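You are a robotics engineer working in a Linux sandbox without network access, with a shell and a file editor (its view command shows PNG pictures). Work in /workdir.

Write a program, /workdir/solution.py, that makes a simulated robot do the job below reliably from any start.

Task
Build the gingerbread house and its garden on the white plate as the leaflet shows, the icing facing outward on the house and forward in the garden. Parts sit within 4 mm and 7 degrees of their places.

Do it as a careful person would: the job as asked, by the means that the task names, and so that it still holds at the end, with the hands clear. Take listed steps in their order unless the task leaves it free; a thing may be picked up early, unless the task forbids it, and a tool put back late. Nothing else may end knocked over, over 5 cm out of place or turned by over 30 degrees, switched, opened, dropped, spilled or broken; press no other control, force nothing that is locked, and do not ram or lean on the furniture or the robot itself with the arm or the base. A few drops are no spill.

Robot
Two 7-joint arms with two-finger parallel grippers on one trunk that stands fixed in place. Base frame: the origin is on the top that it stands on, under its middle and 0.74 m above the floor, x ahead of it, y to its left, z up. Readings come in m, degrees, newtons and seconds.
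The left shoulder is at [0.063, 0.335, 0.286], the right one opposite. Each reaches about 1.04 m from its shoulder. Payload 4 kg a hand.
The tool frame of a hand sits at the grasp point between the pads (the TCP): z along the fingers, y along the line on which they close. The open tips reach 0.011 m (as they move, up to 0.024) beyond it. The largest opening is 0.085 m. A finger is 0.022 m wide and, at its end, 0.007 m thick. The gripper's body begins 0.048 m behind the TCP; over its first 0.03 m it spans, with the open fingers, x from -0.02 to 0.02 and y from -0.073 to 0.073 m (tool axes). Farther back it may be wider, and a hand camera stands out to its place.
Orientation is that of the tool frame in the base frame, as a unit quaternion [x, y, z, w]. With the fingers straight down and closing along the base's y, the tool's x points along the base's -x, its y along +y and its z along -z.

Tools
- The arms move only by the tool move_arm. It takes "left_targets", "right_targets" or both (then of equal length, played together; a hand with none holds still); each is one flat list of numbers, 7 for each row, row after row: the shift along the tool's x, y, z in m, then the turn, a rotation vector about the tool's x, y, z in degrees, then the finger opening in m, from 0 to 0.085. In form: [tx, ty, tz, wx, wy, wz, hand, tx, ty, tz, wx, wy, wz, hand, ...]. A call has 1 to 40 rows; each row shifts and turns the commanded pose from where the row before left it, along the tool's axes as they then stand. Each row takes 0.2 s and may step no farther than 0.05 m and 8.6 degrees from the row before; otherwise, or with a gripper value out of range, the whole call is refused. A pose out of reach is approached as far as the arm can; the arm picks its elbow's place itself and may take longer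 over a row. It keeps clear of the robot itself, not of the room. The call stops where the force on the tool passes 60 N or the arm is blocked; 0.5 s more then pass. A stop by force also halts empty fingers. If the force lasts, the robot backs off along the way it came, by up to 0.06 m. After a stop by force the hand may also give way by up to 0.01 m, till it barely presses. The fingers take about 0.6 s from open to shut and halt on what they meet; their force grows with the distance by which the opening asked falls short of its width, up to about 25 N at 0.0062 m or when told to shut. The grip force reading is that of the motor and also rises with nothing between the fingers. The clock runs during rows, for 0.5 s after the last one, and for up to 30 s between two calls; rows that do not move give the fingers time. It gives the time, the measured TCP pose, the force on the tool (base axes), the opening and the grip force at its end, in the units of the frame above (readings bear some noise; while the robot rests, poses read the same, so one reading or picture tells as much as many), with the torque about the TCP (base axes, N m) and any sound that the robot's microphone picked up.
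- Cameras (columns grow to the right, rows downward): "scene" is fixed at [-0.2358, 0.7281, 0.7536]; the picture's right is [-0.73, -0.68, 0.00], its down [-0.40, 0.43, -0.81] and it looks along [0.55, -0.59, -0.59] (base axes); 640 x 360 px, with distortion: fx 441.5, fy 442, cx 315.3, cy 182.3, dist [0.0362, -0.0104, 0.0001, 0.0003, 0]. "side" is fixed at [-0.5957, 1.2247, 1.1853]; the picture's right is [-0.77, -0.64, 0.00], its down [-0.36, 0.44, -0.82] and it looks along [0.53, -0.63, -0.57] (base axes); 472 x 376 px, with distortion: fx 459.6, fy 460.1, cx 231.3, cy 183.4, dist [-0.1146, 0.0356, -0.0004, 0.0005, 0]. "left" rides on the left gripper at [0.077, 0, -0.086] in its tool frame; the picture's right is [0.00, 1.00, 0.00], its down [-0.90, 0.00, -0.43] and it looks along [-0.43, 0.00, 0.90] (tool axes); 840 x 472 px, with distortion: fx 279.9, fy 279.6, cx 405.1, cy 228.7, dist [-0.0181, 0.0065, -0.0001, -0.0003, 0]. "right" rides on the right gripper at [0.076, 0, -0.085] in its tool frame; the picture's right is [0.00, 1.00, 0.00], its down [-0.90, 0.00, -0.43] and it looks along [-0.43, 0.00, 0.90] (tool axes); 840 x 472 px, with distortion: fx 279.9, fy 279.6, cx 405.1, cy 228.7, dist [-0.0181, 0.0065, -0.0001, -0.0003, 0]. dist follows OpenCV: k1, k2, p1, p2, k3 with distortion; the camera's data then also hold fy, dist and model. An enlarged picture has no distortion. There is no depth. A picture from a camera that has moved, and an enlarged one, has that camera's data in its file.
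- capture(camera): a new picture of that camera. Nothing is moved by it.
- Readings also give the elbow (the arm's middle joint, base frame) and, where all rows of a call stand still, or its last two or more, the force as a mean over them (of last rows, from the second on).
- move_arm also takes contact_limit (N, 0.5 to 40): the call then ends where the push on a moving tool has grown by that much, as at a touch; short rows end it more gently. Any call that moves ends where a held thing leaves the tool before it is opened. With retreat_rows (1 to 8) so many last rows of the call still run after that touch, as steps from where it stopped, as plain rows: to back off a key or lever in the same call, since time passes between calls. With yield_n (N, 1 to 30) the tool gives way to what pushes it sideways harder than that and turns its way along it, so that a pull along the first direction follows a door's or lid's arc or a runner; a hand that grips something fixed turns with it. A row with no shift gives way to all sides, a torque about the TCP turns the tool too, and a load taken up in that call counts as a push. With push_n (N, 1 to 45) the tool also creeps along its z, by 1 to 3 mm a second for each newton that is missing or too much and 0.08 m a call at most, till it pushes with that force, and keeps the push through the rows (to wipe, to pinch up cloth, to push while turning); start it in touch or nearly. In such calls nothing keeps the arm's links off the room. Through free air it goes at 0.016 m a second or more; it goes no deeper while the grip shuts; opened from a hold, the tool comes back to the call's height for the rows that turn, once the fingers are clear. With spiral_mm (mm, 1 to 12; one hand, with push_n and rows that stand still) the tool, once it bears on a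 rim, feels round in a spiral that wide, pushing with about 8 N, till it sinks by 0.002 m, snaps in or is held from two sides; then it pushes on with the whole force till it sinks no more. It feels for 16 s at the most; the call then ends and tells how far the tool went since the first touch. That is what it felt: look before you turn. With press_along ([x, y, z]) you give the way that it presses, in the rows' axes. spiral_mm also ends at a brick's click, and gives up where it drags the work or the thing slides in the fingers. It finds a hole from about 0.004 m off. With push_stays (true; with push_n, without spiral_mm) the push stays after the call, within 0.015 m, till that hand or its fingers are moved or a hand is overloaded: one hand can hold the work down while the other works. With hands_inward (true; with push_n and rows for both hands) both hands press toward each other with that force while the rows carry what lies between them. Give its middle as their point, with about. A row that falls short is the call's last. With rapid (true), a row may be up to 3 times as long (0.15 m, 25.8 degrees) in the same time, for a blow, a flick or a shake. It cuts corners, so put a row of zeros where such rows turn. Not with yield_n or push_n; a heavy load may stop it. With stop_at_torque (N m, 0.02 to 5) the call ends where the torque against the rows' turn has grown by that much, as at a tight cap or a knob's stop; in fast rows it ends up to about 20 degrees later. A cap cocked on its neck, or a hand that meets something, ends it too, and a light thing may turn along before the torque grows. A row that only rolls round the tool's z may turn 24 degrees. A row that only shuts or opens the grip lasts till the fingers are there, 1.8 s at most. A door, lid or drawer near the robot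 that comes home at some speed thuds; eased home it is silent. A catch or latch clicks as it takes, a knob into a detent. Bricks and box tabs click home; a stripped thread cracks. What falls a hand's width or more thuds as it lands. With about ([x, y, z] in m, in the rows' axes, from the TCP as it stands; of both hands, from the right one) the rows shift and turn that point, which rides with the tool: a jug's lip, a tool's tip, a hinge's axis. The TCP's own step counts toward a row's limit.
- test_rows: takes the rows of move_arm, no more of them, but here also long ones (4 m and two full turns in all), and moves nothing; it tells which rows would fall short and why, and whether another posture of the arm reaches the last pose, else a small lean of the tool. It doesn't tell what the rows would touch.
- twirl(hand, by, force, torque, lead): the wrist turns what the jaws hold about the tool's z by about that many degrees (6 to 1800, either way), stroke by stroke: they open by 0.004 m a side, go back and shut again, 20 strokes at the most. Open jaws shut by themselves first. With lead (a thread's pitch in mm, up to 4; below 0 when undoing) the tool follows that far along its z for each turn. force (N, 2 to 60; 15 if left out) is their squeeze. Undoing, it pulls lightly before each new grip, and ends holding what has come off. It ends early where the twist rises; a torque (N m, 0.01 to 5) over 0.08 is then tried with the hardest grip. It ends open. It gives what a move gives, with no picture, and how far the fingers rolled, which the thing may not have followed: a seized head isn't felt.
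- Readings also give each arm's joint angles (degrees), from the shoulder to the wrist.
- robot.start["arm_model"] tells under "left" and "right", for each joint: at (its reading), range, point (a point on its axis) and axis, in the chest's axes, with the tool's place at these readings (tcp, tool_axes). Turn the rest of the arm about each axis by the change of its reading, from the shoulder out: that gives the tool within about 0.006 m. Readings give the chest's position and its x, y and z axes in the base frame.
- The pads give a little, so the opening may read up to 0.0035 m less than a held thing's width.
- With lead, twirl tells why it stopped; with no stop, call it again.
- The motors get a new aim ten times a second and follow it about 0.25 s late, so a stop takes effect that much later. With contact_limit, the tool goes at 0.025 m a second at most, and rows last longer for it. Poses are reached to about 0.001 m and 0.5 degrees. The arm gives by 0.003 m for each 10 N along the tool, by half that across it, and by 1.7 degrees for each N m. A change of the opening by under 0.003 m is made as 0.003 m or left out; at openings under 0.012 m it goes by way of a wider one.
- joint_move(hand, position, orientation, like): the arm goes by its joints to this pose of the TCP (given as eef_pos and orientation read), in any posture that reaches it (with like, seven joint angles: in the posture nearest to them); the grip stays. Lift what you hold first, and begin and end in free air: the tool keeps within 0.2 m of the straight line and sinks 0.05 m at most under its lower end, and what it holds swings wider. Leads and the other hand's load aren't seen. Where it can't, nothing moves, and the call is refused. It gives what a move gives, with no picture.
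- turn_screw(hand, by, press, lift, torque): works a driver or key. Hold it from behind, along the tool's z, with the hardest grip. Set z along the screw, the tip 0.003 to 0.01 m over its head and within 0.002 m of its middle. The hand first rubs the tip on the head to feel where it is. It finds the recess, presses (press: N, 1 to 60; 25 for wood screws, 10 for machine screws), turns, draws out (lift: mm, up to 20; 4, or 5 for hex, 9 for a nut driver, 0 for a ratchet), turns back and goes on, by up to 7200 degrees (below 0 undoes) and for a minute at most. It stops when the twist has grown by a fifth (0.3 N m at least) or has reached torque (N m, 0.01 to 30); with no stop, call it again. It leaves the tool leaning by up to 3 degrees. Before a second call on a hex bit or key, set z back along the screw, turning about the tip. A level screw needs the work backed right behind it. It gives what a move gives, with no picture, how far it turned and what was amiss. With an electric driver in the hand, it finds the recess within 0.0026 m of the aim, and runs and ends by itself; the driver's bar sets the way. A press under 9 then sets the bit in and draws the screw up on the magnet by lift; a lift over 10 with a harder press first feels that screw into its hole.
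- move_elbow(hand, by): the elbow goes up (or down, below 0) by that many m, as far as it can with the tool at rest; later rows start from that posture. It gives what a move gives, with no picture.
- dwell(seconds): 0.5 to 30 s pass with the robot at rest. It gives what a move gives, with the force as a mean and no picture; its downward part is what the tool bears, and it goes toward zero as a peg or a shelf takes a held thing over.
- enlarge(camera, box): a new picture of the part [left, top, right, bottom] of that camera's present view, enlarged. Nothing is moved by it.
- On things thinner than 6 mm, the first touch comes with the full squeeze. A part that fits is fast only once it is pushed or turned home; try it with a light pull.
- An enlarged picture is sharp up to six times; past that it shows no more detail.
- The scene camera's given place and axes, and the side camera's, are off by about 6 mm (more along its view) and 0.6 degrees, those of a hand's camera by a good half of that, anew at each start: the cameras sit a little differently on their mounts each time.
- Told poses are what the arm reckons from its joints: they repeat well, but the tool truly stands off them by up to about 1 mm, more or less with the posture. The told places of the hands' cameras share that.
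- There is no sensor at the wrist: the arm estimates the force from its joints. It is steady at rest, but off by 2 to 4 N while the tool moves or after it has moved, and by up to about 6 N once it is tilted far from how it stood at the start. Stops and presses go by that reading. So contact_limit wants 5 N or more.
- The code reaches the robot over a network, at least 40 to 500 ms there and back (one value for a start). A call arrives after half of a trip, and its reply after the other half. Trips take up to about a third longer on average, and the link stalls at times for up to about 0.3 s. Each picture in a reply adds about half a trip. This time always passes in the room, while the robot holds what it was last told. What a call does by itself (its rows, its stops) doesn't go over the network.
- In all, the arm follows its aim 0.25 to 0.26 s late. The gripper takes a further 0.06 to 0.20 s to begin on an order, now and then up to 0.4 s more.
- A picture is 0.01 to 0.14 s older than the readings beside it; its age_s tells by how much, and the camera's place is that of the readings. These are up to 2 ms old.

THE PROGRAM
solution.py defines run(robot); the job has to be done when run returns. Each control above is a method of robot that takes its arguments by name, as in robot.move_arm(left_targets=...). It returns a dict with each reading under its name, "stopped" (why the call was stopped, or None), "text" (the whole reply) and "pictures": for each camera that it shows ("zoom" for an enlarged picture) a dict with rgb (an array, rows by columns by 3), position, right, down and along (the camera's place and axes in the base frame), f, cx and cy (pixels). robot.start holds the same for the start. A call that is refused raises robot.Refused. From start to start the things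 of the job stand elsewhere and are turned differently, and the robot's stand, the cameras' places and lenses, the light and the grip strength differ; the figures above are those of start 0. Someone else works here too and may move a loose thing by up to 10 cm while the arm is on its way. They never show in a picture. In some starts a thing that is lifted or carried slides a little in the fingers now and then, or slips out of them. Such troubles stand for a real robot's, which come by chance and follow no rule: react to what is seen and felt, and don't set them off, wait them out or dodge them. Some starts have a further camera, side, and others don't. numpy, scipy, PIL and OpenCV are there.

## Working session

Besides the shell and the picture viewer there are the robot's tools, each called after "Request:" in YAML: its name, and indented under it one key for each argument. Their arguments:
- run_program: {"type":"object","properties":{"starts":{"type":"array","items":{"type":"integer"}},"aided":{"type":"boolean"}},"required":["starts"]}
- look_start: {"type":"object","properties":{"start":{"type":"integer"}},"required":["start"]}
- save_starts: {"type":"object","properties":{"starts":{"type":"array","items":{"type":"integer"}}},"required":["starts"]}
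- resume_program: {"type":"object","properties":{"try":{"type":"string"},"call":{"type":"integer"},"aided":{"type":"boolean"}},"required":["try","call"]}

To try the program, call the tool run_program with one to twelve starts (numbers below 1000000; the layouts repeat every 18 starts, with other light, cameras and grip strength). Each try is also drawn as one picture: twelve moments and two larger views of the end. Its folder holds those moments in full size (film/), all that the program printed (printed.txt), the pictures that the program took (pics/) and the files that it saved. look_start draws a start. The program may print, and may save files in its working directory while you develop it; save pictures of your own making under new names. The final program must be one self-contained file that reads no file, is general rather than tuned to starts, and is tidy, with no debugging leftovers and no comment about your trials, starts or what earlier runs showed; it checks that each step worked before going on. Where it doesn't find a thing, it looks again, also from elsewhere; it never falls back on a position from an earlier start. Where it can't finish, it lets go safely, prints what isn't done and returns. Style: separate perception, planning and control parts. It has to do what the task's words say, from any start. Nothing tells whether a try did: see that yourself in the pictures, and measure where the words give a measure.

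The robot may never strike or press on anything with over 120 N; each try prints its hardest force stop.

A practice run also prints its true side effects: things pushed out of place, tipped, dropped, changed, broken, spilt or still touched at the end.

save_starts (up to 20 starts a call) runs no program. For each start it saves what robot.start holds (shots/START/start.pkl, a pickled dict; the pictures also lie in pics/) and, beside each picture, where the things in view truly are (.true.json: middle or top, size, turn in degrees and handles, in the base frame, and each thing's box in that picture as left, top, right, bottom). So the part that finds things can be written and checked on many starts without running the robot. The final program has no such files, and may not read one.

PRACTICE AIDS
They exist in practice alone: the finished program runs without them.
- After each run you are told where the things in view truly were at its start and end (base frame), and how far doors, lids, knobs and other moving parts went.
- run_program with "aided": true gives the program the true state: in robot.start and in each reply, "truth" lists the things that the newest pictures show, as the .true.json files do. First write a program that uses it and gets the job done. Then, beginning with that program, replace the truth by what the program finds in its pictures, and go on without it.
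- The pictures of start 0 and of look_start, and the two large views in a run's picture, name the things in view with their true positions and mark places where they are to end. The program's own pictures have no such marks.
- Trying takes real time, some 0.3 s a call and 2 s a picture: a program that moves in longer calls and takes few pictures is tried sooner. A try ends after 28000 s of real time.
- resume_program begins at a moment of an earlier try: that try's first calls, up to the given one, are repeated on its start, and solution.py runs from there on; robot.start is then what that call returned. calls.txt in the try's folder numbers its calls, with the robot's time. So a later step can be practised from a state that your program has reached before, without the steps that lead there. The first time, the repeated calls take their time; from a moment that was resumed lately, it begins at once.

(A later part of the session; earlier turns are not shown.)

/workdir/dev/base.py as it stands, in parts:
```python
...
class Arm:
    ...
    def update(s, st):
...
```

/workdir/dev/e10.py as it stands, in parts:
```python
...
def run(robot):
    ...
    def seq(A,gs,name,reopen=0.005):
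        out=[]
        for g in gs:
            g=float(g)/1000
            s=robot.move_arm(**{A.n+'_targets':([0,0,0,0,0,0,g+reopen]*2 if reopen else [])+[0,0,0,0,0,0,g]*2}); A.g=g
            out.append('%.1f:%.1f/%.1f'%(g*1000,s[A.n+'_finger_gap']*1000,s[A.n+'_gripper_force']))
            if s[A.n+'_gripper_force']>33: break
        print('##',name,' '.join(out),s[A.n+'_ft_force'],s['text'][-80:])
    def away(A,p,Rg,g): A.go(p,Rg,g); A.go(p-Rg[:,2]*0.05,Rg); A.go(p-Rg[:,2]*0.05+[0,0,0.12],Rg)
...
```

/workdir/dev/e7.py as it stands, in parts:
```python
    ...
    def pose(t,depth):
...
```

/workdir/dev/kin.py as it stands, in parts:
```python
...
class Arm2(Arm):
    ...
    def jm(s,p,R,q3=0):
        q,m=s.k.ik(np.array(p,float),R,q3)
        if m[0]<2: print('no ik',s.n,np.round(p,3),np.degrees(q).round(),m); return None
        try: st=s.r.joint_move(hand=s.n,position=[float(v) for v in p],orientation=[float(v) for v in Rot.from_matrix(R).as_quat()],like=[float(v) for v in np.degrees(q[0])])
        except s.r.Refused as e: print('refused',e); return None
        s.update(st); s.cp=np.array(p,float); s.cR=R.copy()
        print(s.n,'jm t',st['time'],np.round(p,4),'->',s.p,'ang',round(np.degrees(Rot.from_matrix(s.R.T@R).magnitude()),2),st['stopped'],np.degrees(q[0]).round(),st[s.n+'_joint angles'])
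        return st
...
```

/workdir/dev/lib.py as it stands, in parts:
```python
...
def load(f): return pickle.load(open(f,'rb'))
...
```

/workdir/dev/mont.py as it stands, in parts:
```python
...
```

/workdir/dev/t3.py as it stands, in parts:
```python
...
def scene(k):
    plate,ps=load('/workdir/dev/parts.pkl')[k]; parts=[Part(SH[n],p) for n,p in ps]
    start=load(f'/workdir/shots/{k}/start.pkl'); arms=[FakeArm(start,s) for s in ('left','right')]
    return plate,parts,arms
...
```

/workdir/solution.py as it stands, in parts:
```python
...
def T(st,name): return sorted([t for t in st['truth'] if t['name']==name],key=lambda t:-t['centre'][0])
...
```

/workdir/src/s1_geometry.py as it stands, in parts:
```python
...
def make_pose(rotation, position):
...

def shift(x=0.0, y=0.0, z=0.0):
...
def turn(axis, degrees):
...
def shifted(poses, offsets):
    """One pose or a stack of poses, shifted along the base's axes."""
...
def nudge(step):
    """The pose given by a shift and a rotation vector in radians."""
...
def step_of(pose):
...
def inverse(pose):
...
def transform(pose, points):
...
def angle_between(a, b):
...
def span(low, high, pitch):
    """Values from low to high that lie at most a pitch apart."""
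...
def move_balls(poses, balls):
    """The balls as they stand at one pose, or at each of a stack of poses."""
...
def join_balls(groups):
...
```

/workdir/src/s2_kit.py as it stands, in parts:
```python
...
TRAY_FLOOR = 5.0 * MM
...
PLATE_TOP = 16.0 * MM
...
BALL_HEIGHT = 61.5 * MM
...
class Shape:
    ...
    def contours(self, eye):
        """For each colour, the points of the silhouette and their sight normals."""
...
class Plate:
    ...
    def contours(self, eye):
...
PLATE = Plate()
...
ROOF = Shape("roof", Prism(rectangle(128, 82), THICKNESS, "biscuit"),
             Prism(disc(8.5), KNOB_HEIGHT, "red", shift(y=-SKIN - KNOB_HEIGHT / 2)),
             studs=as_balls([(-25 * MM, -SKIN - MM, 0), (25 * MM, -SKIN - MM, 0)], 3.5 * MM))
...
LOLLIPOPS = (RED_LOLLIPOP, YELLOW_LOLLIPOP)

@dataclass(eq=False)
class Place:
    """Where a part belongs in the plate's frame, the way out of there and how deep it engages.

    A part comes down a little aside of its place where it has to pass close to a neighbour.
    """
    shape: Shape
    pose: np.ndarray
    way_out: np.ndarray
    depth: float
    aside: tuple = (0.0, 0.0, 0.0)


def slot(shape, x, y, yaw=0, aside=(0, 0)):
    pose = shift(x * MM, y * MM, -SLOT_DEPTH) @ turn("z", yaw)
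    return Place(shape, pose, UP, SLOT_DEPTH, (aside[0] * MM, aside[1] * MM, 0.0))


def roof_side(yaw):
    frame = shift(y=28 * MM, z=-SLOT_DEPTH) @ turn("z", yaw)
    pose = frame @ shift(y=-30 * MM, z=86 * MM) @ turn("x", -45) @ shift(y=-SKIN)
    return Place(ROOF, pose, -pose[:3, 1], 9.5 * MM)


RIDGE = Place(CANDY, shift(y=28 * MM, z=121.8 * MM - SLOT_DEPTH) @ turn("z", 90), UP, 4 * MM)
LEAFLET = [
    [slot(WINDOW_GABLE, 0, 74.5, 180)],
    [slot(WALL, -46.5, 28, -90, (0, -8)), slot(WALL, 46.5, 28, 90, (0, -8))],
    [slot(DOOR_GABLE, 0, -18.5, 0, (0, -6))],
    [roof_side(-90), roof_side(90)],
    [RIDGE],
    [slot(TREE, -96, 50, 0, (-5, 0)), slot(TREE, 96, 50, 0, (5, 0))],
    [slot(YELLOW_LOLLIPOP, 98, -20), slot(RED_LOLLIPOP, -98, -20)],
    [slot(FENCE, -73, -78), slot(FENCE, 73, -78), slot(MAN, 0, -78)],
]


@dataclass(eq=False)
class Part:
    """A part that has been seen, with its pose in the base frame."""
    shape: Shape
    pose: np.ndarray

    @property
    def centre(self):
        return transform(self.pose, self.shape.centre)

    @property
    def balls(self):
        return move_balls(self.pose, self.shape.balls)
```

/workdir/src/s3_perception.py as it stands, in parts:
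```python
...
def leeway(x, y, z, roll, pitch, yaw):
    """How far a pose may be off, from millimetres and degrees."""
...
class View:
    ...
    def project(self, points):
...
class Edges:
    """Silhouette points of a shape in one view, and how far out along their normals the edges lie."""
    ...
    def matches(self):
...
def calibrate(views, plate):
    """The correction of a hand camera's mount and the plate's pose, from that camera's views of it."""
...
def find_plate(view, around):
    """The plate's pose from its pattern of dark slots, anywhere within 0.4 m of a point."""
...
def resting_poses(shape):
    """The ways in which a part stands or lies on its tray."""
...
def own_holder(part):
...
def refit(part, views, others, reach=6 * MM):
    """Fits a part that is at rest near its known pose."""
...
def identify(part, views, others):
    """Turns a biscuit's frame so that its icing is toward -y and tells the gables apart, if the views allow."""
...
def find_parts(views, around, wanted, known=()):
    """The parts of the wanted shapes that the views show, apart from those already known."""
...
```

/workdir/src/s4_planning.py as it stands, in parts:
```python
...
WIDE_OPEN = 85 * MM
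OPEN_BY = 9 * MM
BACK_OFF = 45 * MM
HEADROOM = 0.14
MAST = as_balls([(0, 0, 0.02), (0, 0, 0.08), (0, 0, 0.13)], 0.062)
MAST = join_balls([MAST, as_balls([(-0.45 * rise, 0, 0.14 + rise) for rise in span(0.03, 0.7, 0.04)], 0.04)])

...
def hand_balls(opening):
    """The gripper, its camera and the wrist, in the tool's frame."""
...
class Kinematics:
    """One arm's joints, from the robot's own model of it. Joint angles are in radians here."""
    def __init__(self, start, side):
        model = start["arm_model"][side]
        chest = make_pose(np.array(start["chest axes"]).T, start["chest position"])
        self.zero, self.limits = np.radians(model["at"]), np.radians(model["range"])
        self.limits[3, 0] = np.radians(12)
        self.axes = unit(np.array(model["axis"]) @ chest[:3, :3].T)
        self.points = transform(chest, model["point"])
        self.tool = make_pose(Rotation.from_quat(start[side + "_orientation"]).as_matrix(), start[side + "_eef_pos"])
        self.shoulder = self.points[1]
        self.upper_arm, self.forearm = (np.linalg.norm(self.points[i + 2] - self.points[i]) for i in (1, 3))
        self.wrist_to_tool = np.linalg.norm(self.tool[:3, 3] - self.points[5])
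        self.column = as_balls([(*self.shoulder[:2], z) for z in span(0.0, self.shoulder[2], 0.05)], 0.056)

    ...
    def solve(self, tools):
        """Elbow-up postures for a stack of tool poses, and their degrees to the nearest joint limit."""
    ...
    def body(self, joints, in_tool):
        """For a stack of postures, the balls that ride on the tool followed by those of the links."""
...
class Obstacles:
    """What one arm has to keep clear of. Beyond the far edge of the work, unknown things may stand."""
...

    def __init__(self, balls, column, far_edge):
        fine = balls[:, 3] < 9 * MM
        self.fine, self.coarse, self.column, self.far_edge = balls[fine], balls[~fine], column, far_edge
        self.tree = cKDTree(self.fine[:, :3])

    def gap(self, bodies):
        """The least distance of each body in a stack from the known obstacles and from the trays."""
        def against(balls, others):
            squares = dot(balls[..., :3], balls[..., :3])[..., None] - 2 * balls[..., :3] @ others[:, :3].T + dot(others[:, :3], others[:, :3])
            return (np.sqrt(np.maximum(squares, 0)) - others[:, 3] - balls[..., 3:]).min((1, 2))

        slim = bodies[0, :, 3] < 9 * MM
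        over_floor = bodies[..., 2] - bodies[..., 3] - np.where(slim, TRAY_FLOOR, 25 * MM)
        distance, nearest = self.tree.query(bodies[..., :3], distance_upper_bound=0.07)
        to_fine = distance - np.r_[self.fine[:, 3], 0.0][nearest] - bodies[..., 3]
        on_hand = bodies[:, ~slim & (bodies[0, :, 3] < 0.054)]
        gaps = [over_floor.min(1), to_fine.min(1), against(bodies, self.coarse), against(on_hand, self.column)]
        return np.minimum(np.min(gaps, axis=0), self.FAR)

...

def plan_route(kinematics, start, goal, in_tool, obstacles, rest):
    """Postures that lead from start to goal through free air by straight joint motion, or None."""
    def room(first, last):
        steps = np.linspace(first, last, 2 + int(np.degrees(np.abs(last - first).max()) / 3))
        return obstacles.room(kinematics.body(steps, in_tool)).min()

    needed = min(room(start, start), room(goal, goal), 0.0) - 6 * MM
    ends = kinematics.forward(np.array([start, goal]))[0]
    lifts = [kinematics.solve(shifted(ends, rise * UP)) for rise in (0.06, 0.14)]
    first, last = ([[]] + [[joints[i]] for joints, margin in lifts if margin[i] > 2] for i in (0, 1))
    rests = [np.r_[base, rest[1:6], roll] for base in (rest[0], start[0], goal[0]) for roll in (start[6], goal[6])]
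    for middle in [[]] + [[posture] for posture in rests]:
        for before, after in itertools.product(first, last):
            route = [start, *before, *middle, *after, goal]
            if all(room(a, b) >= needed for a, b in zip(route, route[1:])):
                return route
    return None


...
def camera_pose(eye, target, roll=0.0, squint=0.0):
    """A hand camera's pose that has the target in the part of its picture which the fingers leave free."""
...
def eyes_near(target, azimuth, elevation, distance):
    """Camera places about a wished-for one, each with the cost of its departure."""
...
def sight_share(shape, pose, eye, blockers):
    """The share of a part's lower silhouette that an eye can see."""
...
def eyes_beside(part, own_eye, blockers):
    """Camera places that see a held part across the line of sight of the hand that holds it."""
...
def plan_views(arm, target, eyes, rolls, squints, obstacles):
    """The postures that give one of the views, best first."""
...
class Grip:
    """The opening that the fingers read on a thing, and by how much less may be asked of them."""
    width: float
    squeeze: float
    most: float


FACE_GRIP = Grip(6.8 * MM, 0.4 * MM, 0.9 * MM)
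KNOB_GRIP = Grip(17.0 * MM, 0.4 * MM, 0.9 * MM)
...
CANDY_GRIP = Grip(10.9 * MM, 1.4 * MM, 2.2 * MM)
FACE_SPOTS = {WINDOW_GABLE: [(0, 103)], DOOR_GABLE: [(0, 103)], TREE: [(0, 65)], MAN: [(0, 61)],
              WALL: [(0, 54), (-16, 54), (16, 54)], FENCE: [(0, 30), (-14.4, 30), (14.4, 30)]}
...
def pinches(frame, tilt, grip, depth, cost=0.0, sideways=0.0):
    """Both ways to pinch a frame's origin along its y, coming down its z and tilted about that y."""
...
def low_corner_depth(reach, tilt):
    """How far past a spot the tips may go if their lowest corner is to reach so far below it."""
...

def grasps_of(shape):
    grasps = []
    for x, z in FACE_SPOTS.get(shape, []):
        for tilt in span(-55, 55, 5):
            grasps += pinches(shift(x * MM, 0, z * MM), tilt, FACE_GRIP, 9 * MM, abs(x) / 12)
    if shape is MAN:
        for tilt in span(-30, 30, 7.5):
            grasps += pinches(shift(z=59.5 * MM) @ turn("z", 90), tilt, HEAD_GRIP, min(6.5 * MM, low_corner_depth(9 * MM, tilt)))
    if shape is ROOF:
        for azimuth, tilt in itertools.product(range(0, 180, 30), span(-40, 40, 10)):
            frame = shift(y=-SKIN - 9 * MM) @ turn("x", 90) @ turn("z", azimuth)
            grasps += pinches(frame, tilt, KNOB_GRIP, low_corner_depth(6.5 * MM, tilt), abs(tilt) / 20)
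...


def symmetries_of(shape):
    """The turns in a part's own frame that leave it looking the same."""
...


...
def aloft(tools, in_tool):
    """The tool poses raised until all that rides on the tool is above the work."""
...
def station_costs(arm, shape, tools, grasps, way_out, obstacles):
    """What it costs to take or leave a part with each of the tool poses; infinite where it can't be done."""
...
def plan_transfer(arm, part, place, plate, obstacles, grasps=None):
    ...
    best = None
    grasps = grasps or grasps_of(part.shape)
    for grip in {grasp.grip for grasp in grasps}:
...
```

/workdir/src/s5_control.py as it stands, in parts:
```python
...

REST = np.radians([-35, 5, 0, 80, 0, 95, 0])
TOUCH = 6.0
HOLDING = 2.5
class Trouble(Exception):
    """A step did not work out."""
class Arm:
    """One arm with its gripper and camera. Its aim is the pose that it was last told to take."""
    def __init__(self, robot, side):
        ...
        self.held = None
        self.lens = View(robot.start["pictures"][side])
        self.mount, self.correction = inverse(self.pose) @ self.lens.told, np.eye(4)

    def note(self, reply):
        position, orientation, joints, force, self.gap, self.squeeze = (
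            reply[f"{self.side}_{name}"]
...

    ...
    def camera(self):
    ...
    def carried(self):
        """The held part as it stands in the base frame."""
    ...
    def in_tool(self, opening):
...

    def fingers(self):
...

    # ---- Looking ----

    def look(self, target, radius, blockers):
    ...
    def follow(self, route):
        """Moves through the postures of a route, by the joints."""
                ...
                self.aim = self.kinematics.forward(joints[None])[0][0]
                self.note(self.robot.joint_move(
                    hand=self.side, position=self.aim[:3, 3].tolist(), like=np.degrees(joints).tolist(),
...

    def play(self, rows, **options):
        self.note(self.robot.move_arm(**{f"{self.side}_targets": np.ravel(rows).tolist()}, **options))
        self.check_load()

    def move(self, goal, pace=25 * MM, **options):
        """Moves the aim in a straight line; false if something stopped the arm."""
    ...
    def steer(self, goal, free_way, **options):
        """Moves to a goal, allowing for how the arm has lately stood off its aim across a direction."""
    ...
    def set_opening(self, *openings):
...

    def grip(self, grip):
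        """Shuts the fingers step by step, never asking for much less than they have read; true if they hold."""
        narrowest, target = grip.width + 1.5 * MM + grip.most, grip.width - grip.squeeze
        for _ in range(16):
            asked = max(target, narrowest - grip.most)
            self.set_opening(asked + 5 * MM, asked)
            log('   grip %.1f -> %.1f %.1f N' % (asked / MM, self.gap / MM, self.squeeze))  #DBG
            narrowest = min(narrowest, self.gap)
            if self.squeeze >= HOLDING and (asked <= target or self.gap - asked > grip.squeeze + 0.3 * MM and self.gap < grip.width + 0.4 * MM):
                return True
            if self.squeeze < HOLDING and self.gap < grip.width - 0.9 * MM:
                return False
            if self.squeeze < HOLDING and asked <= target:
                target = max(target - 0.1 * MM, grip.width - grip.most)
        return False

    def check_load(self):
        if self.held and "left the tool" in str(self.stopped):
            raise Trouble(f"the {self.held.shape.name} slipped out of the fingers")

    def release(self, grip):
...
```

```bash
cd /workdir; python3 - <<'EOF'
s=open('src/s5_control.py').read()
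a=s.index('    def grip(self, grip):'); b=s.index('    def check_load')
s=s[:a]+'''    def grip(self, grip):
        """Shuts the fingers by stages, never asking for much less than they have read; true if they hold."""
        width, squeeze, narrowest = grip.width, grip.squeeze, grip.width + grip.most + 1.5 * MM
        for _ in range(16):
            target = width - squeeze
            asked = max(target, narrowest - grip.most)
            self.set_opening(asked + 5 * MM, asked)
            log('   grip %.1f -> %.1f %.1f N' % (asked / MM, self.gap / MM, self.squeeze))  #DBG
            narrowest = min(narrowest, self.gap)
            if self.squeeze >= HOLDING and asked == target:
                return True
            if self.squeeze < HOLDING:
                width = min(width, self.gap)
                squeeze = min(squeeze + 0.1 * MM * (asked == target), grip.most)
            if width < grip.least:
                break
        return False

'''+s[b:]
open('src/s5_control.py','w').write(s)

s=open('src/s4_planning.py').read()
s=s.replace('''    """The opening that the fingers read on a thing, and by how much less may be asked of them."""
    width: float
    squeeze: float
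    most: float
''','''    """The opening that the fingers read on a thing, usually and at least, and by how much less is asked of them."""
    width: float
    least: float
    squeeze: float
    most: float
''')
a=s.index('FACE_GRIP = '); b=s.index('FACE_SPOTS = ')
s=s[:a]+'''FACE_GRIP = Grip(6.8 * MM, 6.1 * MM, 0.4 * MM, 0.9 * MM)
KNOB_GRIP = Grip(17.0 * MM, 15.5 * MM, 0.4 * MM, 0.9 * MM)
HEAD_GRIP = Grip(20.8 * MM, 18.5 * MM, 0.6 * MM, 0.9 * MM)
BALL_GRIP = Grip(23.2 * MM, 19.5 * MM, 0.6 * MM, 0.9 * MM)
CANDY_GRIP = Grip(10.9 * MM, 9.0 * MM, 1.0 * MM, 2.0 * MM)
'''+s[b:]
a=s.index('def grasps_of(shape):'); b=s.index('def symmetries_of')
s=s[:a]+'''def grasps_of(part):
    """The grasps that suit a part's shape and come more or less from above."""
    shape, grasps = part.shape, []
    for x, z in FACE_SPOTS.get(shape, []):
        for tilt in span(-55, 55, 5):
            grasps += pinches(shift(x * MM, 0, z * MM), tilt, FACE_GRIP, 9 * MM, abs(x) / 12)
    if shape is MAN:
        for tilt in span(-30, 30, 7.5):
            depth = min(6.5 * MM, low_corner_depth(9 * MM, tilt))
            grasps += pinches(shift(z=59.5 * MM) @ turn("z", 90), tilt, HEAD_GRIP, depth)
    if shape is ROOF:
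        for azimuth, tilt in itertools.product(range(0, 180, 30), span(-40, 40, 10)):
            frame = shift(y=-SKIN - 9 * MM) @ turn("x", 90) @ turn("z", azimuth)
            grasps += pinches(frame, tilt, KNOB_GRIP, low_corner_depth(6.5 * MM, tilt), abs(tilt) / 20)
    if shape is CANDY:
        for roll, tilt in itertools.product(span(-45, 45, 15), span(-30, 30, 10)):
            grasps += pinches(turn("x", roll), tilt, CANDY_GRIP, low_corner_depth(3.5 * MM, tilt), abs(tilt) / 20)
    if shape in LOLLIPOPS:
        lying = part.pose[2, 2] < 0.7
        tilts, skews = ((35, 45, 55, 65, 82), span(-30, 30, 15)) if lying else ((0, 15, 25, 35), [0])
        for azimuth, tilt, skew in itertools.product(range(0, 360, 30), tilts, skews):
            frame = shift(z=BALL_HEIGHT) @ turn("z", azimuth) @ turn("y", tilt) @ turn("z", skew)
            grasps += pinches(frame, 0, BALL_GRIP, 6 * MM, abs(skew) / 15, 4 * MM * (lying and tilt < 60))
    axes = part.pose[2, :3] @ np.array([grasp.tool[:3, :3] for grasp in grasps])
    return [grasp for grasp, (_, y, z) in zip(grasps, axes) if z < -0.55 and abs(y) < (0.4 if shape in LOLLIPOPS else 0.75)]


'''+s[b:]
s=s.replace("grasps = grasps or grasps_of(part.shape)","grasps = grasps or grasps_of(part)")
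open('src/s4_planning.py','w').write(s)
EOF
cd dev; sed -i 's/^_d=/log=lambda *a:None\n_d=/' lib.py; python3 t3.py 5 9 10 13 16 | sed 's/.*ye:/ye:/'
```

```text
ye:L0/0=0 re:FAIL fe:R5/5=3 fe:L5/5=3 gi:R8/8=1 11s
ye:L0/0=0 re:L26/55=13 fe:L5/5=3 fe:R5/5=3 gi:R8/7=1 12s
ye:L15/15=1 re:FAIL fe:L5/5=3 fe:L5/5=4 gi:R0/0=1 8s
ye:L15/15=1 re:L26/55=15 fe:L5/5=3 fe:L5/5=4 gi:R0/0=1 9s
ye:L1/0=0 re:FAIL fe:L5/5=3 fe:R10/10=3 gi:R7/8=1 10s
```

```bash
cd /workdir; python3 - <<'EOF'
s=open('src/s4_planning.py').read()
s=s.replace('''    def __init__(self, balls, column, far_edge):
        fine = balls[:, 3] < 9 * MM
        self.fine, self.coarse, self.column, self.far_edge = balls[fine], balls[~fine], column, far_edge
''','''    def __init__(self, balls, column, far_edge, floor=TRAY_FLOOR):
        fine = balls[:, 3] < 9 * MM
        self.fine, self.coarse = balls[fine], balls[~fine]
        self.column, self.far_edge, self.floor = column, far_edge, floor
''').replace("np.where(slim, TRAY_FLOOR, 25 * MM)","np.where(slim, self.floor, 25 * MM)")
s=s.replace('''HEADROOM = 0.14
''','''HEADROOM = 0.14
REST = np.radians([-35, 5, 0, 80, 0, 95, 0])
''')
s=s.replace("def plan_route(kinematics, start, goal, in_tool, obstacles, rest):","def plan_route(kinematics, start, goal, in_tool, obstacles):")
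s=s.replace("rests = [np.r_[base, rest[1:6], roll] for base in (rest[0], start[0], goal[0])","rests = [np.r_[base, REST[1:6], roll] for base in (REST[0], start[0], goal[0])")
s=s.replace('''def plan_route(''','''class World:
    """What is known of the table. Each arm keeps its own pose of the plate, as the two differ slightly."""

    def __init__(self, arms):
        self.arms, self.plates = arms, {}
        self.loose, self.built = [], {}
        self.clutter, self.vacant = NO_BALLS, []
        self.far_edge = 0.4

    def other(self, arm):
        return self.arms[1 - self.arms.index(arm)]

    def standing(self, plate):
        return [Part(place.shape, plate @ pose) for place, pose in self.built.items()]

    def parts(self, arm, but=None):
        return [part for part in self.loose if part is not but] + self.standing(self.plates.get(arm))

    def obstacles(self, arm, but=None, other_postures=None):
        """All that an arm must avoid, but for one part; the other arm counts in the given postures or as it stands."""
        balls = [part.balls for part in self.parts(arm, but)] + [self.clutter, MAST, self.other(arm).balls(other_postures)]
        floor = min(TRAY_FLOOR, np.min(but.balls[:, 2] - but.balls[:, 3])) if but else TRAY_FLOOR
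        return Obstacles(join_balls(balls), arm.kinematics.column, self.far_edge, floor)


def plan_route(''')
a=s.index('@dataclass\nclass Transfer')
s=s[:a]+'''@dataclass
class Transfer:
    """Which arm takes which part how to which place, and the part's pose there, in the place's frame."""
    arm: object
    part: Part
    grasp: Grasp
    place: Place
    goal: np.ndarray
    cost: float


def transfers_by(arm, part, grasps, place, frame, obstacles):
    """The better ways for one arm to bring a part to a place with some grasps of one kind."""
    tools = part.pose @ np.array([grasp.tool for grasp in grasps])
    picks, _, lifted = station_costs(arm, part.shape, tools, grasps, UP, obstacles)
    picks += [grasp.cost for grasp in grasps]
    pairs = [(i, place.pose @ symmetry) for i in np.argsort(picks)[:40] if np.isfinite(picks[i])
             for symmetry in symmetries_of(part.shape)]
    if not pairs:
        return
    chosen = [i for i, _ in pairs]
    tools = np.array([frame @ shifted(goal, place.drop * place.way_out) @ grasps[i].tool for i, goal in pairs])
    costs, _, arrived = station_costs(arm, part.shape, tools, [grasps[i] for i in chosen], frame[:3, :3] @ place.way_out, obstacles)
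    costs += picks[chosen] + np.degrees(np.abs(arrived - lifted[chosen]).max(1)) / 250
    for k in np.argsort(costs)[:8]:
        if np.isfinite(costs[k]):
            rise = (place.depth + 3 * MM) * UP
            eye, goal = transform(tools[k], arm.camera[:3, 3]) + rise, pairs[k][1]
            unseen = 1 - sight_share(part.shape, shifted(frame @ goal, rise), eye, obstacles.fine)
            yield Transfer(arm, part, grasps[chosen[k]], place, goal, costs[k] + 4 * unseen)


def cost_of(transfer):
    return transfer.cost if transfer else 100.0


def plan_transfer(world, part, place, on_plate=True):
    """The best way for either arm to bring a part to a place, or None."""
    transfers, grasps = [], grasps_of(part)
    for arm, grip in itertools.product(world.arms, {grasp.grip for grasp in grasps}):
        transfers += transfers_by(arm, part, [grasp for grasp in grasps if grasp.grip is grip], place,
                                  world.plates[arm] if on_plate else np.eye(4), world.obstacles(arm, part, REST[None]))
    return min(transfers, key=cost_of, default=None)


def plan_next(world, parts, places):
    """The easiest transfer of the best way to share out like parts among their places."""
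    plans = {(part, place): plan_transfer(world, part, place) for part in parts for place in places}
    shares = [list(zip(some_parts, some_places)) for some_parts in itertools.permutations(parts)
              for some_places in itertools.permutations(places)]
    best = min(shares, key=lambda share: sum(cost_of(plans[pair]) for pair in share))
    return min((plans[pair] for pair in best), key=cost_of)


def plan_staging(world, part, place):
    """A transfer that lays a lollipop on a vacant spot so that it is easy to take, and the cost of what follows."""
    lying = resting_poses(part.shape)[1]
    stages = [shift(*spot[:2]) @ turn("z", yaw) @ shift(x=-BALL_HEIGHT / 2) @ lying
              for spot in world.vacant for yaw in range(0, 360, 30)]
    costs = [cost_of(plan_transfer(world, Part(part.shape, stage), place)) for stage in stages]
    for i in np.argsort(costs)[:4]:
        transfer = plan_transfer(world, part, Place(part.shape, stages[i], UP, 0.0), on_plate=False)
        if transfer:
            return transfer, costs[i]
    return None, cost_of(None)


'''
open('src/s4_planning.py','w').write(s)

s=open('src/s2_kit.py').read()
s=s.replace('''    A part comes down a little aside of its place where it has to pass close to a neighbour.
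''','''    A part comes down a little aside of its place where it has to pass close to a neighbour,
    and it is let go a short drop above its place.
''').replace('''    aside: tuple = (0.0, 0.0, 0.0)
''','''    aside: tuple = (0.0, 0.0, 0.0)
    drop: float = 0.6 * MM
''').replace("turn(\"z\", 90), UP, 4 * MM)","turn(\"z\", 90), UP, 4 * MM, drop=2.2 * MM)").replace("-pose[:3, 1], 9.5 * MM)","-pose[:3, 1], 9.5 * MM, drop=MM)")
open('src/s2_kit.py','w').write(s)
s=open('src/s5_control.py').read()
s=s.replace("REST = np.radians([-35, 5, 0, 80, 0, 95, 0])\n","")
open('src/s5_control.py','w').write(s)
EOF
cat > src/s6_job.py <<'EOF'
# ==================================================================================================
# The job
# ==================================================================================================

ALL_PLACES = [place for step in LEAFLET for place in step]
PLATE_SPOTS = [(0.28, -0.02, 0.0), (0.3, 0.2, 0.0), (0.3, -0.25, 0.0), (0.45, 0.0, 0.0)]
TRAY_SPOTS = [(0.3, 0.31, 0.03), (0.3, -0.34, 0.03)]


class Crew:
    """The two arms and what they know: moves them about without collisions, and looks for things."""

    def __init__(self, robot):
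        self.arms = [Arm(robot, side) for side in ("right", "left")]
        self.world = World(self.arms)

    def nearest_arm(self, point):
        return min(self.arms, key=lambda arm: np.linalg.norm(arm.kinematics.shoulder - point))

    def try_to_go(self, arm, posture):
        if np.degrees(np.abs(posture - arm.joints).max()) < 1.5:
            return True
        route = plan_route(arm.kinematics, arm.joints, posture, arm.in_tool(arm.opening), self.world.obstacles(arm))
        if route:
            arm.follow(route)
        return route is not None

    def go(self, arm, tool):
        self.park(self.world.other(arm))
        postures, margins = arm.kinematics.solve(tool[None])
        if margins[0] < 0 or not self.try_to_go(arm, postures[0]):
            raise Trouble(f"the {arm.side} arm has no free way")

    def park(self, arm):
        if not self.try_to_go(arm, np.r_[REST[:6], arm.joints[6]]):
            raise Trouble(f"the {arm.side} arm has no free way to its rest")

    def take_stand(self, arm, target, eyes, rolls, squints=(0,), other_postures=None):
        """Brings an arm's camera to the best of the eyes that it can reach."""
        obstacles = self.world.obstacles(arm, other_postures=other_postures)
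        postures = itertools.islice(plan_views(arm, target, eyes, rolls, squints, obstacles), 12)
        return any(self.try_to_go(arm, posture) for posture in postures)

    def views_of(self, arm, target, stands, distance, radius):
        """Views of a target from about each stand: an azimuth, an elevation and the camera's possible rolls."""
        other, views = self.world.other(arm), []
        self.park(other)
        if arm.opening < WIDE_OPEN and not arm.held:
            arm.set_opening(WIDE_OPEN)
        for azimuth, elevation, rolls in stands:
            if self.take_stand(arm, target, eyes_near(target, azimuth, elevation, distance), rolls):
                views.append(arm.look(target, radius, join_balls([other.balls(), MAST])))
                keep('view', views[-1])  #DBG
        return views

    # ---- The plate ----

    def search_plate(self):
        for spot, arm in itertools.product(np.array(PLATE_SPOTS), self.arms[::-1]):
            for view in self.views_of(arm, spot, [(180, 80, (0, 90, 180, 270))], 0.45, 0.24):
                found = find_plate(view, spot)
                log('plate', found.pose[:3, 3], yaw_of(found.pose), found.quality)  #DBG
                if found.quality > 0.6:
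                    return found.pose
        raise Trouble("the plate was not found")

    def calibrate_on_plate(self):
        """Finds the plate, and with its help how each hand's camera really sits."""
        for _ in range(3):
            plate = self.search_plate()
            for arm in self.arms[::-1]:
                side = np.sign(arm.kinematics.shoulder[1])
                stands = [(azimuth * side, 62, [roll * side]) for azimuth, roll in ((130, 0), (90, 90), (20, 180), (60, 270))]
                views = self.views_of(arm, plate[:3, 3], stands, 0.33, 0.14)
                if len(views) < 3:
                    break
                correction, found = calibrate(views, plate)
                log('cal', arm.side, len(views), found.pose[:3, 3] / MM, yaw_of(found.pose), found.quality, step_of(correction) * [1e3, 1e3, 1e3, 57.3, 57.3, 57.3])  #DBG
                if found.quality < 0.7:
                    break
                arm.correction, self.world.plates[arm], plate = correction, found.pose, found.pose
            else:
                return
        raise Trouble("the plate could not be measured")

    # ---- The parts ----

    def survey(self, spot):
        """Looks for loose parts around a spot, and forgets what was known there."""
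        world, arm = self.world, self.nearest_arm(spot)
        side = np.sign(arm.kinematics.shoulder[1])
        stands = [(-azimuth * side, 58, (0, 90, 180, 270)) for azimuth in (140, 90, 0)]
        views = self.views_of(arm, spot, stands, 0.42, 0.21)
        if len(views) < 2:
            return
        world.loose = [part for part in world.loose if np.abs(part.centre - spot)[:2].max() > 0.2]
        wanted = [place.shape for place in ALL_PLACES if place not in world.built]
        found = find_parts(views, spot, wanted, world.parts(arm))
        world.loose += found
        for part in found:
            self.make_out(part, views)
        world.far_edge = max([0.35] + [part.balls[:, 0].max() for part in world.loose if part.centre[0] < 0.5] + [world.far_edge])
        report_parts(found)  #DBG

    def make_out(self, part, views):
        """Finds out which way a biscuit faces, looking at both its faces if the views don't tell."""
        arm = self.nearest_arm(part.centre)
        others = self.world.parts(arm, part)
        known = identify(part, views, others)
        if known is None:
            facing = np.degrees(np.arctan2(part.pose[1, 1], part.pose[0, 1]))
            stands = [(facing + about, 48, (0, 90, 180, 270)) for about in (0, 180)]
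            log('closer look at', part.shape.name)  #DBG
            known = identify(part, self.views_of(arm, part.centre, stands, 0.33, 0.08), others)
        part.sure = known is not None
        if known:
            part.shape, part.pose = known.shape, known.pose

    def parts_for(self, place):
        """The loose parts that belong in a place; if there is none, the table is searched."""
        spots = TRAY_SPOTS + PLATE_SPOTS + [(0.2, 0.45, 0.03), (0.2, -0.48, 0.03)]
        for spot in np.array(spots):
            parts = [part for part in self.world.loose if part.shape is place.shape and part.sure]
            if parts:
                return parts
            self.survey(spot)
        raise Trouble(f"no {place.shape.name} was found")


class Pick:
    """Takes a part from where it stands."""

    def __init__(self, crew, transfer):
        self.crew, self.world = crew, crew.world
        self.arm, self.part, self.grasp = transfer.arm, transfer.part, transfer.grasp

    def tool(self, back=0.0):
        return self.part.pose @ self.grasp.tool @ shift(z=-back)

    def look(self, earlier, reach):
        arm, part = self.arm, self.part
        views = earlier + [arm.look(part.centre, 0.08, NO_BALLS)]
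        found = refit(part, views, self.world.parts(arm, part), reach)
        keep('pick', views[-1], [(part.shape, found.pose)], found.traces[-1])  #DBG
        log('  pick look q %.2f' % found.quality, step6(inverse(part.pose) @ found.pose))  #DBG
        if found.quality < 0.35:
            raise Trouble(f"the {part.shape.name} is not where it was")
        part.pose = found.pose
        return views

    def perform(self):
        arm, grip = self.arm, self.grasp.grip
        arm.set_opening(grip.width + OPEN_BY)
        self.crew.go(arm, aloft(self.tool(BACK_OFF), arm.in_tool(arm.opening)))
        views = self.look([], 6 * MM)
        if not arm.move(self.tool(BACK_OFF), 15 * MM):
            raise Trouble("the hand met something on its way down")
        self.look(views, 3 * MM)
        way = self.tool()[:3, 2]
        arm.drift[:] = 0
        if not (arm.steer(self.tool(BACK_OFF - 12 * MM), way) and arm.steer(self.tool(), way, contact_limit=TOUCH)):
            raise Trouble(f"the fingers met something beside the {self.part.shape.name}")
        log('  at grasp', step6(inverse(self.tool()) @ arm.pose))  #DBG
        if not arm.grip(grip):
            raise Trouble(f"the fingers did not get hold of the {self.part.shape.name}")
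        held = inverse(arm.pose) @ self.part.pose
        arm.held = Part(self.part.shape, shifted(held, [0, -transform(held, transform(self.grasp.tool, self.grasp.spot))[1], 0]))
        self.world.loose.remove(self.part)
        if self.part.shape is ROOF:
            self.world.vacant.append(self.part.centre)
        arm.move(shifted(arm.aim, 16 * MM * UP), 4 * MM)
        arm.move(aloft(arm.aim, arm.in_tool(arm.opening)), 15 * MM)
        log('  lifted gap %.1f force %.1f' % (arm.gap / MM, arm.squeeze))  #DBG


class Placing:
    """Brings a held part into its place on the plate, watched from the side by the other arm."""
    HIGH, LOW = 16 * MM, 3 * MM

    def __init__(self, crew, transfer):
        self.crew, self.world = crew, crew.world
        self.arm, self.watcher = transfer.arm, crew.world.other(transfer.arm)
        self.place, self.goal, self.grasp = transfer.place, transfer.goal, transfer.grasp
        self.plate = self.world.plates[self.arm]
        self.watched = False

    @property
    def way_out(self):
        return self.plate[:3, :3] @ self.place.way_out

    def part_at(self, height, aside=0.0):
        return self.plate @ shifted(self.goal, height * self.place.way_out + aside * np.array(self.place.aside))

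    def tool_at(self, height, aside=0.0):
        return self.part_at(height, aside) @ inverse(self.arm.held.pose)

    def views(self, part, on_plate):
        """Both cameras' views of a part; near the plate, each is set right by where it shows the plate."""
        balls, views = part.balls, []
        target, radius = part.centre, max(np.ptp(balls[:, :3], axis=0).max() / 2 + 12 * MM, 55 * MM)
        for arm in [self.arm] + [self.watcher] * self.watched:
            other = self.world.other(arm)
            view = arm.look(target, radius, join_balls([other.fingers(), other.palm()]))
            if on_plate:
                plate = self.world.plates[arm]
                blockers = join_balls([other.balls for other in self.world.standing(plate)] + [balls]) + [0, 0, 0, MM]
                found = fit(PLATE, plate, [view], leeway(1.5, 1.5, 1, 0.15, 0.15, 0.4), 3 * MM, shift(*target[:2], PLATE_TOP), blockers)
                log('   plate', arm.side, 'q %.2f n %d' % (found.quality, found.traces[0].expected), step6(inverse(plate) @ found.pose))  #DBG
                view.plate_trace = found.traces[0]  #DBG
                if found.quality < 0.4:
                    raise Trouble("the plate is not where it was")
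                if arm is self.arm:
                    self.plate = found.pose
                view.pose = self.plate @ inverse(found.pose) @ view.pose
            views.append(view)
        return views

    def find(self, part, views, reach, blockers=NO_BALLS):
        blockers = join_balls([other.balls for other in self.world.standing(self.plate)] + [blockers])
        frame = make_pose(self.arm.pose[:3, :3], transform(self.arm.pose, self.grasp.spot))
        found = fit(part.shape, part.pose, views, leeway(4, 2, 4, 1, 5, 1), reach, frame, blockers)
        for view, edges in zip(views, found.traces):  #DBG
            keep('put', view, [(part.shape, found.pose)], edges)  #DBG
        log('   part q %.2f' % found.quality, [(e.matches(), e.expected) for e in found.traces], step6(inverse(part.pose) @ found.pose), 'from seat', step6(inverse(self.part_at(0)) @ found.pose))  #DBG
        return found

    def measure(self, reach, on_plate=True):
        """Finds anew how the part sits in the fingers."""
        part = self.arm.carried
        found = self.find(part, self.views(part, on_plate), reach)
        if found.quality < 0.35:
            raise Trouble(f"the {part.shape.name} is not seen in the fingers")
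        self.arm.held.pose = inverse(self.arm.pose) @ found.pose

    def post_watcher(self):
        arm, depth = self.arm, self.place.depth
        low, high = self.tool_at(depth + self.LOW), self.tool_at(depth + self.HIGH, 1)
        sweep = np.array([arm.pose, shifted(high, (arm.pose - high)[:3, 3] / 2), high, self.tool_at(0), self.tool_at(0) @ shift(z=-BACK_OFF)])
        part = Part(self.place.shape, self.part_at(depth + self.LOW))
        blockers = join_balls([other.balls[::3] for other in self.world.standing(self.plate)] + [MAST, move_balls(low, hand_balls(arm.opening))])
        foot, eyes = eyes_beside(part, transform(low, arm.camera[:3, 3]), blockers)
        if self.watcher.opening < WIDE_OPEN:
            self.watcher.set_opening(WIDE_OPEN)
        self.watched = self.crew.take_stand(self.watcher, foot + 50 * MM * UP, eyes, (0, 90, 180, 270), (-25, 0, 25), arm.kinematics.solve(sweep)[0])
        log('  watcher', self.watched, transform(self.watcher.pose, self.watcher.camera[:3, 3]) - foot)  #DBG

    def descend(self, heights):
        """Lowers the part by steps; false where it meets resistance."""
        arm, force = self.arm, self.arm.force
        for height in heights:
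            tool = self.tool_at(height)
            arm.steer(tool, self.way_out, pace=2 * MM)
            lag, push = dot((arm.pose - tool)[:3, 3], self.way_out), dot(arm.force - force, self.way_out)
            log('    h %.1f lag %.1f push %.1f' % (height / MM, lag / MM, push), step6(inverse(self.part_at(height)) @ arm.carried.pose), 'F', arm.force, 'g %.1f/%.1f' % (arm.gap / MM, arm.squeeze))  #DBG
            if arm.stopped or lag > 1.1 * MM and push > 1.8:
                return False
        return True

    def insert(self):
        depth, drop = self.place.depth, self.place.drop
        self.arm.steer(self.tool_at(depth + self.LOW), self.way_out)
        self.measure(2 * MM)
        heights = [height for height in depth + np.array([2, 1.2, 0.5, -1.8, -4, -7]) * MM if height > drop + MM]
        if not self.descend(heights + [drop]):
            return False
        part = self.arm.carried
        found = self.find(part, self.views(part, True), 3 * MM, own_holder(part))
        return found.quality > 0.35 and np.linalg.norm((found.pose - self.part_at(drop))[:3, 3]) < 2 * MM

    def perform(self):
        arm, depth = self.arm, self.place.depth
        self.crew.go(arm, aloft(self.tool_at(depth + self.HIGH, 1), arm.in_tool(arm.opening)))
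        self.post_watcher()
        self.measure(8 * MM, on_plate=False)
        arm.drift[:] = 0
        arm.move(shifted(self.tool_at(depth + self.HIGH, 1), 70 * MM * UP), 15 * MM)
        if not arm.move(self.tool_at(depth + self.HIGH, 1), contact_limit=TOUCH):
            raise Trouble(f"the {self.place.shape.name} met something on its way down")
        self.measure(4 * MM)
        arm.steer(self.tool_at(depth + self.LOW + 2 * MM, 1), self.way_out, pace=5 * MM)
        if not any(self.insert() for _ in range(8)):
            raise Trouble(f"the {self.place.shape.name} does not go into its place")
        part = arm.carried
        arm.release(self.grasp.grip)
        arm.move(arm.aim @ shift(z=-BACK_OFF), 6 * MM)
        found = self.find(part, self.views(part, True), 3 * MM, own_holder(part))
        self.world.built[self.place] = inverse(self.plate) @ found.pose
        self.crew.park(self.watcher)
        arm.move(aloft(arm.aim, arm.in_tool(arm.opening)))


def lay_down(crew, transfer):
    arm = transfer.arm
    tool = shifted(transfer.goal, transfer.place.drop * UP) @ inverse(arm.held.pose)
    crew.go(arm, aloft(tool, arm.in_tool(arm.opening)))
    arm.move(shifted(tool, 30 * MM * UP), 15 * MM)
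    arm.move(tool, contact_limit=TOUCH)
    part = arm.carried
    arm.release(transfer.grasp.grip)
    crew.world.loose.append(part)
    arm.move(arm.aim @ shift(z=-BACK_OFF), 6 * MM)
    arm.move(aloft(arm.aim, arm.in_tool(arm.opening)))


def build_next(crew, places):
    world, place = crew.world, places[0]
    parts = crew.parts_for(place)
    transfer = plan_next(world, parts, [other for other in places if other.shape is place.shape])
    if place.shape in LOLLIPOPS and cost_of(transfer) > 11:
        staging, cost = plan_staging(world, parts[0], place)
        log('staging', cost_of(transfer), cost_of(staging), cost)  #DBG
        if cost + 3 < cost_of(transfer):
            Pick(crew, staging).perform()
            return lay_down(crew, staging)
    if transfer is None:
        raise Trouble(f"no way was found to bring the {place.shape.name} to its place")
    log('== %s by %s cost %.1f' % (place.shape.name, transfer.arm.side, transfer.cost))  #DBG
    Pick(crew, transfer).perform()
    Placing(crew, transfer).perform()


def run(robot):
    begin(robot)  #DBG
    crew = Crew(robot)
    try:
        for arm in crew.arms:
            crew.park(arm)
        crew.calibrate_on_plate()
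        for spot in np.array(TRAY_SPOTS[::-1]):
            crew.survey(spot)
        for step in LEAFLET:
            while places := [place for place in step if place not in crew.world.built]:
                build_next(crew, places)
                save_state(crew)  #DBG
    except (Trouble, robot.Refused) as trouble:
        print(trouble)
        log('TROUBLE', trouble)  #DBG
EOF
python3 - <<'EOF'
s=open('/workdir/src/s5_control.py').read()
s=s.replace('''    # ---- Looking ----
''','''    def palm(self):
        balls = hand_balls(self.gap)
        return move_balls(self.pose, balls[balls[:, 2] <= -80 * MM])

    # ---- Looking ----
''')
open('/workdir/src/s5_control.py','w').write(s)
s=open('/workdir/src/s2_kit.py').read()
s=s.replace('''    """A part that has been seen, with its pose in the base frame."""
    shape: Shape
    pose: np.ndarray
''','''    """A part that has been seen, with its pose, and whether it is sure what it is and which way it faces."""
    shape: Shape
    pose: np.ndarray
    sure: bool = True
''')
open('/workdir/src/s2_kit.py','w').write(s)
EOF
cat > dev/dbg.py <<'EOF'

# ---- development only ----
import pickle, time, traceback, os
np.set_printoptions(suppress=True, precision=2, linewidth=200)
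_D = dict(n=0, t=0.0, calls=0, truth=None, f=None)
def log(*a):
    if _D['f']: print('[%4.0f c%d]' % (_D['t'], _D['calls']), *a, file=_D['f'], flush=True)
def yaw_of(T): return round(float(np.degrees(np.arctan2(T[1, 0], T[0, 0]))), 2)
def step6(T): return step_of(T) * [1e3, 1e3, 1e3, 57.3, 57.3, 57.3]
def noted(arm, reply):
    _D['t'] = reply['time']
    if reply.get('stopped'): log('STOPPED', arm.side, reply['stopped'], arm.force)
    for line in reply['text'].split('\n'):
        if any(w in line for w in ('sound', 'thud', 'crack', 'click', 'snap', 'short', 'reach')) and _D['calls']: log('TEXT', line[:300])
def begin(robot):
    _D['f'] = open('log.txt', 'w')
    for name in ('move_arm', 'joint_move', 'enlarge', 'capture', 'dwell'):
        def wrap(fn, name=name):
            def call(**kw):
                _D['calls'] += 1
                try: r = fn(**kw)
                except Exception as e:
                    log('REFUSED', name, str(e)[:300], {k: np.round(v, 3) for k, v in kw.items() if k in ('position', 'like')}); raise
                if r.get('truth') and name in ('enlarge', 'capture'): _D['truth'] = r['truth']
                return r
            return call
        setattr(robot, name, wrap(getattr(robot, name)))
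def keep(name, view, items=(), edges=None):
    _D['n'] += 1
    base = 'k%03d_%s' % (_D['n'], name)
    rgb = view.rgb.astype(np.uint8)
    pickle.dump(dict(png=cv2.imencode('.png', rgb)[1], pose=view.pose, told=view.told, f=view.f, middle=view.middle, blockers=view.blockers,
                     items=[(s.name, p) for s, p in items], truth=_D['truth']), open(base + '.pkl', 'wb'))
    im = rgb[..., ::-1].copy()
    dots = lambda P, c: [cv2.circle(im, tuple(int(v) for v in np.clip(u, -1e6, 1e6)), 14, c, -1, cv2.LINE_AA, 4) for u in np.round(view.project(P) * 16)]
    for shape, pose in items:
        for c, p, n in shape.contours(transform(inverse(pose), view.eye)):
            if len(p): dots(transform(pose, p), (255, 0, 255))
    for e, c in ((edges, (255, 255, 0)), (getattr(view, 'plate_trace', None), (0, 200, 0))):
        if e is not None and len(e.points): dots(e.points + e.offsets[:, None] * e.normals, c)
    cv2.imwrite(base + '.jpg', im, [cv2.IMWRITE_JPEG_QUALITY, 88])
    log('   >', base)
def report_parts(parts):
    for p in parts: log('   found', p.shape.name, p.centre * 1e3, yaw_of(p.pose), 'q %.2f' % getattr(p, 'quality', 0), p.sure)
def save_state(crew):
    w = crew.world
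    pickle.dump(dict(calls=_D['calls'], plates={a.side: p for a, p in w.plates.items()}, loose=[(p.shape.name, p.pose, p.sure) for p in w.loose],
                     built={ALL_PLACES.index(k): v for k, v in w.built.items()}, vacant=w.vacant, far=w.far_edge,
                     arms={a.side: (a.mount, a.correction, a.opening, a.kinematics.__dict__) for a in w.arms}), open('state%02d.pkl' % len(w.built), 'wb'))
    log('STATE', len(w.built))
_run = run
def run(robot):
    try: _run(robot)
    except Exception:
        log(traceback.format_exc()); print(traceback.format_exc()[-600:])
EOF
cat > dev/build.py <<'EOF'
import glob, sys, re
src=''.join(open(f).read() for f in sorted(glob.glob('/workdir/src/s[0-9]*.py')))
if 'final' in sys.argv:
    src=''.join(l for l in src.splitlines(True) if not l.rstrip().endswith('#DBG')).rstrip()+'\n'
else:
    src+=open('/workdir/dev/dbg.py').read()
    for a in sys.argv[1:]: src+=open(a).read()
compile(src,'solution.py','exec')
open('/workdir/solution.py','w').write(src); print(len(src.splitlines()),'lines')
EOF
python3 dev/build.py
```

```text
1686 lines
```

```bash
cd /workdir/dev; cat > dry.py <<'EOF'
import lib, sys
from lib import *
G=vars(lib)
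SH={p.shape.name:p.shape for p in ALL_PLACES}
class Fake:
    class Refused(Exception): pass
    def __init__(s,k):
        s.start=load(f'/workdir/shots/{k}/start.pkl'); s.kin={a:Kinematics(s.start,a) for a in ('left','right')}
        s.q={a:np.radians(s.start[a+'_joint angles']) for a in s.kin}; s.T={a:s.kin[a].tool for a in s.kin}; s.g={a:.085 for a in s.kin}; s.t=0; s.calls=0; s.pics=0
    def reply(s):
        r=dict(stopped=None,time=s.t,text=''); s.calls+=1
        for a in s.kin:
            r.update({a+'_eef_pos':s.T[a][:3,3],a+'_orientation':Rotation.from_matrix(s.T[a][:3,:3]).as_quat(),a+'_joint angles':np.degrees(s.q[a]),a+'_ft_force':[0,0,0],a+'_finger_gap':s.g[a],a+'_gripper_force':5})
        return r
    def joint_move(s,hand,position,orientation,like):
        q=np.radians(like); s.t+=np.degrees(np.abs(q-s.q[hand]).max())/20+1; s.q[hand]=q; s.T[hand]=make_pose(Rotation.from_quat(orientation).as_matrix(),position); return s.reply()
    def move_arm(s,left_targets=None,right_targets=None,**kw):
        a='left' if left_targets else 'right'; rows=np.reshape(left_targets or right_targets,(-1,7)); assert len(rows)<=40,len(rows)
        for r in rows: s.T[a]=s.T[a]@nudge(np.r_[r[:3],np.radians(r[3:6])]); s.g[a]=r[6]
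        q,m=s.kin[a].solve(s.T[a][None]); 
        if m[0]<0: print('  !margin',a,m)
        s.q[a]=q[0]; s.t+=.2*len(rows)+.8; return s.reply()
    def enlarge(s,camera,box): s.pics+=1; return dict(pictures=dict(zoom=s.start['pictures'][camera]))
class F:
    def __init__(s,p): s.pose=p; s.quality=1; s.traces=[Edges(*[np.zeros(0)]*4,0)]
verbose='-v' in sys.argv
for k in [int(a) for a in sys.argv[1:] if a!='-v'] or range(18):
    plate,ps=load('/workdir/dev/parts.pkl')[k]; r=Fake(k); out=[]
    def log(*a):
        if verbose: print('%.0f'%r.t,*a)
        elif str(a[0]).startswith('=='): out.append(a[0].split()[1][:2]+a[0].split()[-3][0].upper()+a[0].split()[-1])
        elif a[0]=='  watcher': out.append('(%.0f,%.0f)'%(np.linalg.norm(a[2])*100,90-angle_between(a[2],UP)) if a[1] else '(NONE)')
        elif a[0] in('staging','TROUBLE'): out.append(' '.join(str(np.round(x,1)) if isinstance(x,float) else str(x) for x in a))
        elif a[0]=='cal' and a[2]<4: out.append('cal%s%d'%(a[1],a[2]))
    nop=lambda *a,**k:None
    def fp(views,spot,wanted,known):
        if len(views)<3: out.append('survey%d'%len(views))
        return [Part(SH[n],p.copy()) for n,p in ps if np.abs(p[:2,3]-spot[:2]).max()<.25]
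    G.update(log=log,keep=nop,noted=nop,begin=nop,report_parts=nop,save_state=nop,step6=step_of,colour_maps=nop,
        find_plate=lambda v,s:F(plate),calibrate=lambda v,p:(np.eye(4),F(p)),find_parts=fp,identify=lambda p,v,o:p,fit=lambda s,g,*a,**k:F(g))
    t0=time.time(); run(r)
    print(k,' '.join(out),'| sim %.0f calls %d pics %d cpu %.0f'%(r.t,r.calls,r.pics,time.time()-t0),flush=True)
EOF
python3 dry.py 2 5
```

```text
2 wiL1.2 (33,48) siR1.6 (33,28) siL3.7 (26,38) doL0.3 (NONE) roR4.2 (NONE) roR4.5 (26,28) caL4.2 (26,28) trR0.2 (26,38) trR0.4 (26,38) yeL0.3 (26,38) reR9.3 (33,28) feL2.9 (33,48) feR3.2 (33,48) giR1.5 (33,38) | sim 1041 calls 502 pics 173 cpu 24
no way was found to bring the red lollipop to its place
5 wiL1.3 (NONE) siR1.6 (26,38) siL3.8 (33,28) doL0.3 (NONE) roR4.3 (33,38) roR4.5 (26,28) caR4.2 (26,28) trR0.2 (33,48) trR1.2 (26,38) yeL0.4 (26,38) staging 100.0 100.0 100.0 TROUBLE no way was found to bring the red lollipop to its place | sim 768 calls 360 pics 125 cpu 39
```

```bash
cd /workdir/dev; cat > /tmp/p.py <<'EOF'
s=open('/workdir/dev/dry.py').read()
s=s.replace("verbose='-v' in sys.argv","""verbose='-v' in sys.argv
_pv=plan_views
def pv(arm,target,eyes,rolls,squints,obstacles):
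    res=list(itertools.islice(_pv(arm,target,eyes,rolls,squints,obstacles),12))
    if not res and len(squints)>1:
        print('eyes',len(eyes),'target',target,'carrier x',W[0].other(arm).pose[:3,0])
        views=[(e,r,q) for e,c in eyes for r in rolls for q in squints]
        tools=np.array([camera_pose(e,target,r,q) for e,r,q in views])@inverse(arm.camera)
        j,m=arm.kinematics.solve(tools); b=arm.kinematics.body(j,arm.in_tool(WIDE_OPEN))
        g=np.concatenate([obstacles.gap(x) for x in np.array_split(b,30)]); h=obstacles.height(b)
        az=np.array([round(np.degrees(np.arctan2(*(e-target)[1::-1]))) for e,r,q in views])
        for a in np.unique(az):
            i=(az==a)&(m>5); print('  az',a,i.sum(),'gap',g[i].max(initial=-1).round(3),'h',h[i].max(initial=-1).round(3),'both',np.minimum(g-.02,h)[i].max(initial=-1).round(3))
    return res
G['plan_views']=pv
W=[]
_wi=World.__init__
def wi(s,a): _wi(s,a); W[:]=[s]
World.__init__=wi
""")
exec(s)
EOF
python3 /tmp/p.py 2 5 2>&1 | head -90
```

```text
Traceback (most recent call last):
  File "/tmp/p.py", line 22, in <module>
    exec(s)
    ~~~~^^^
  File "<string>", line 1, in <module>
ModuleNotFoundError: No module named 'lib'
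```

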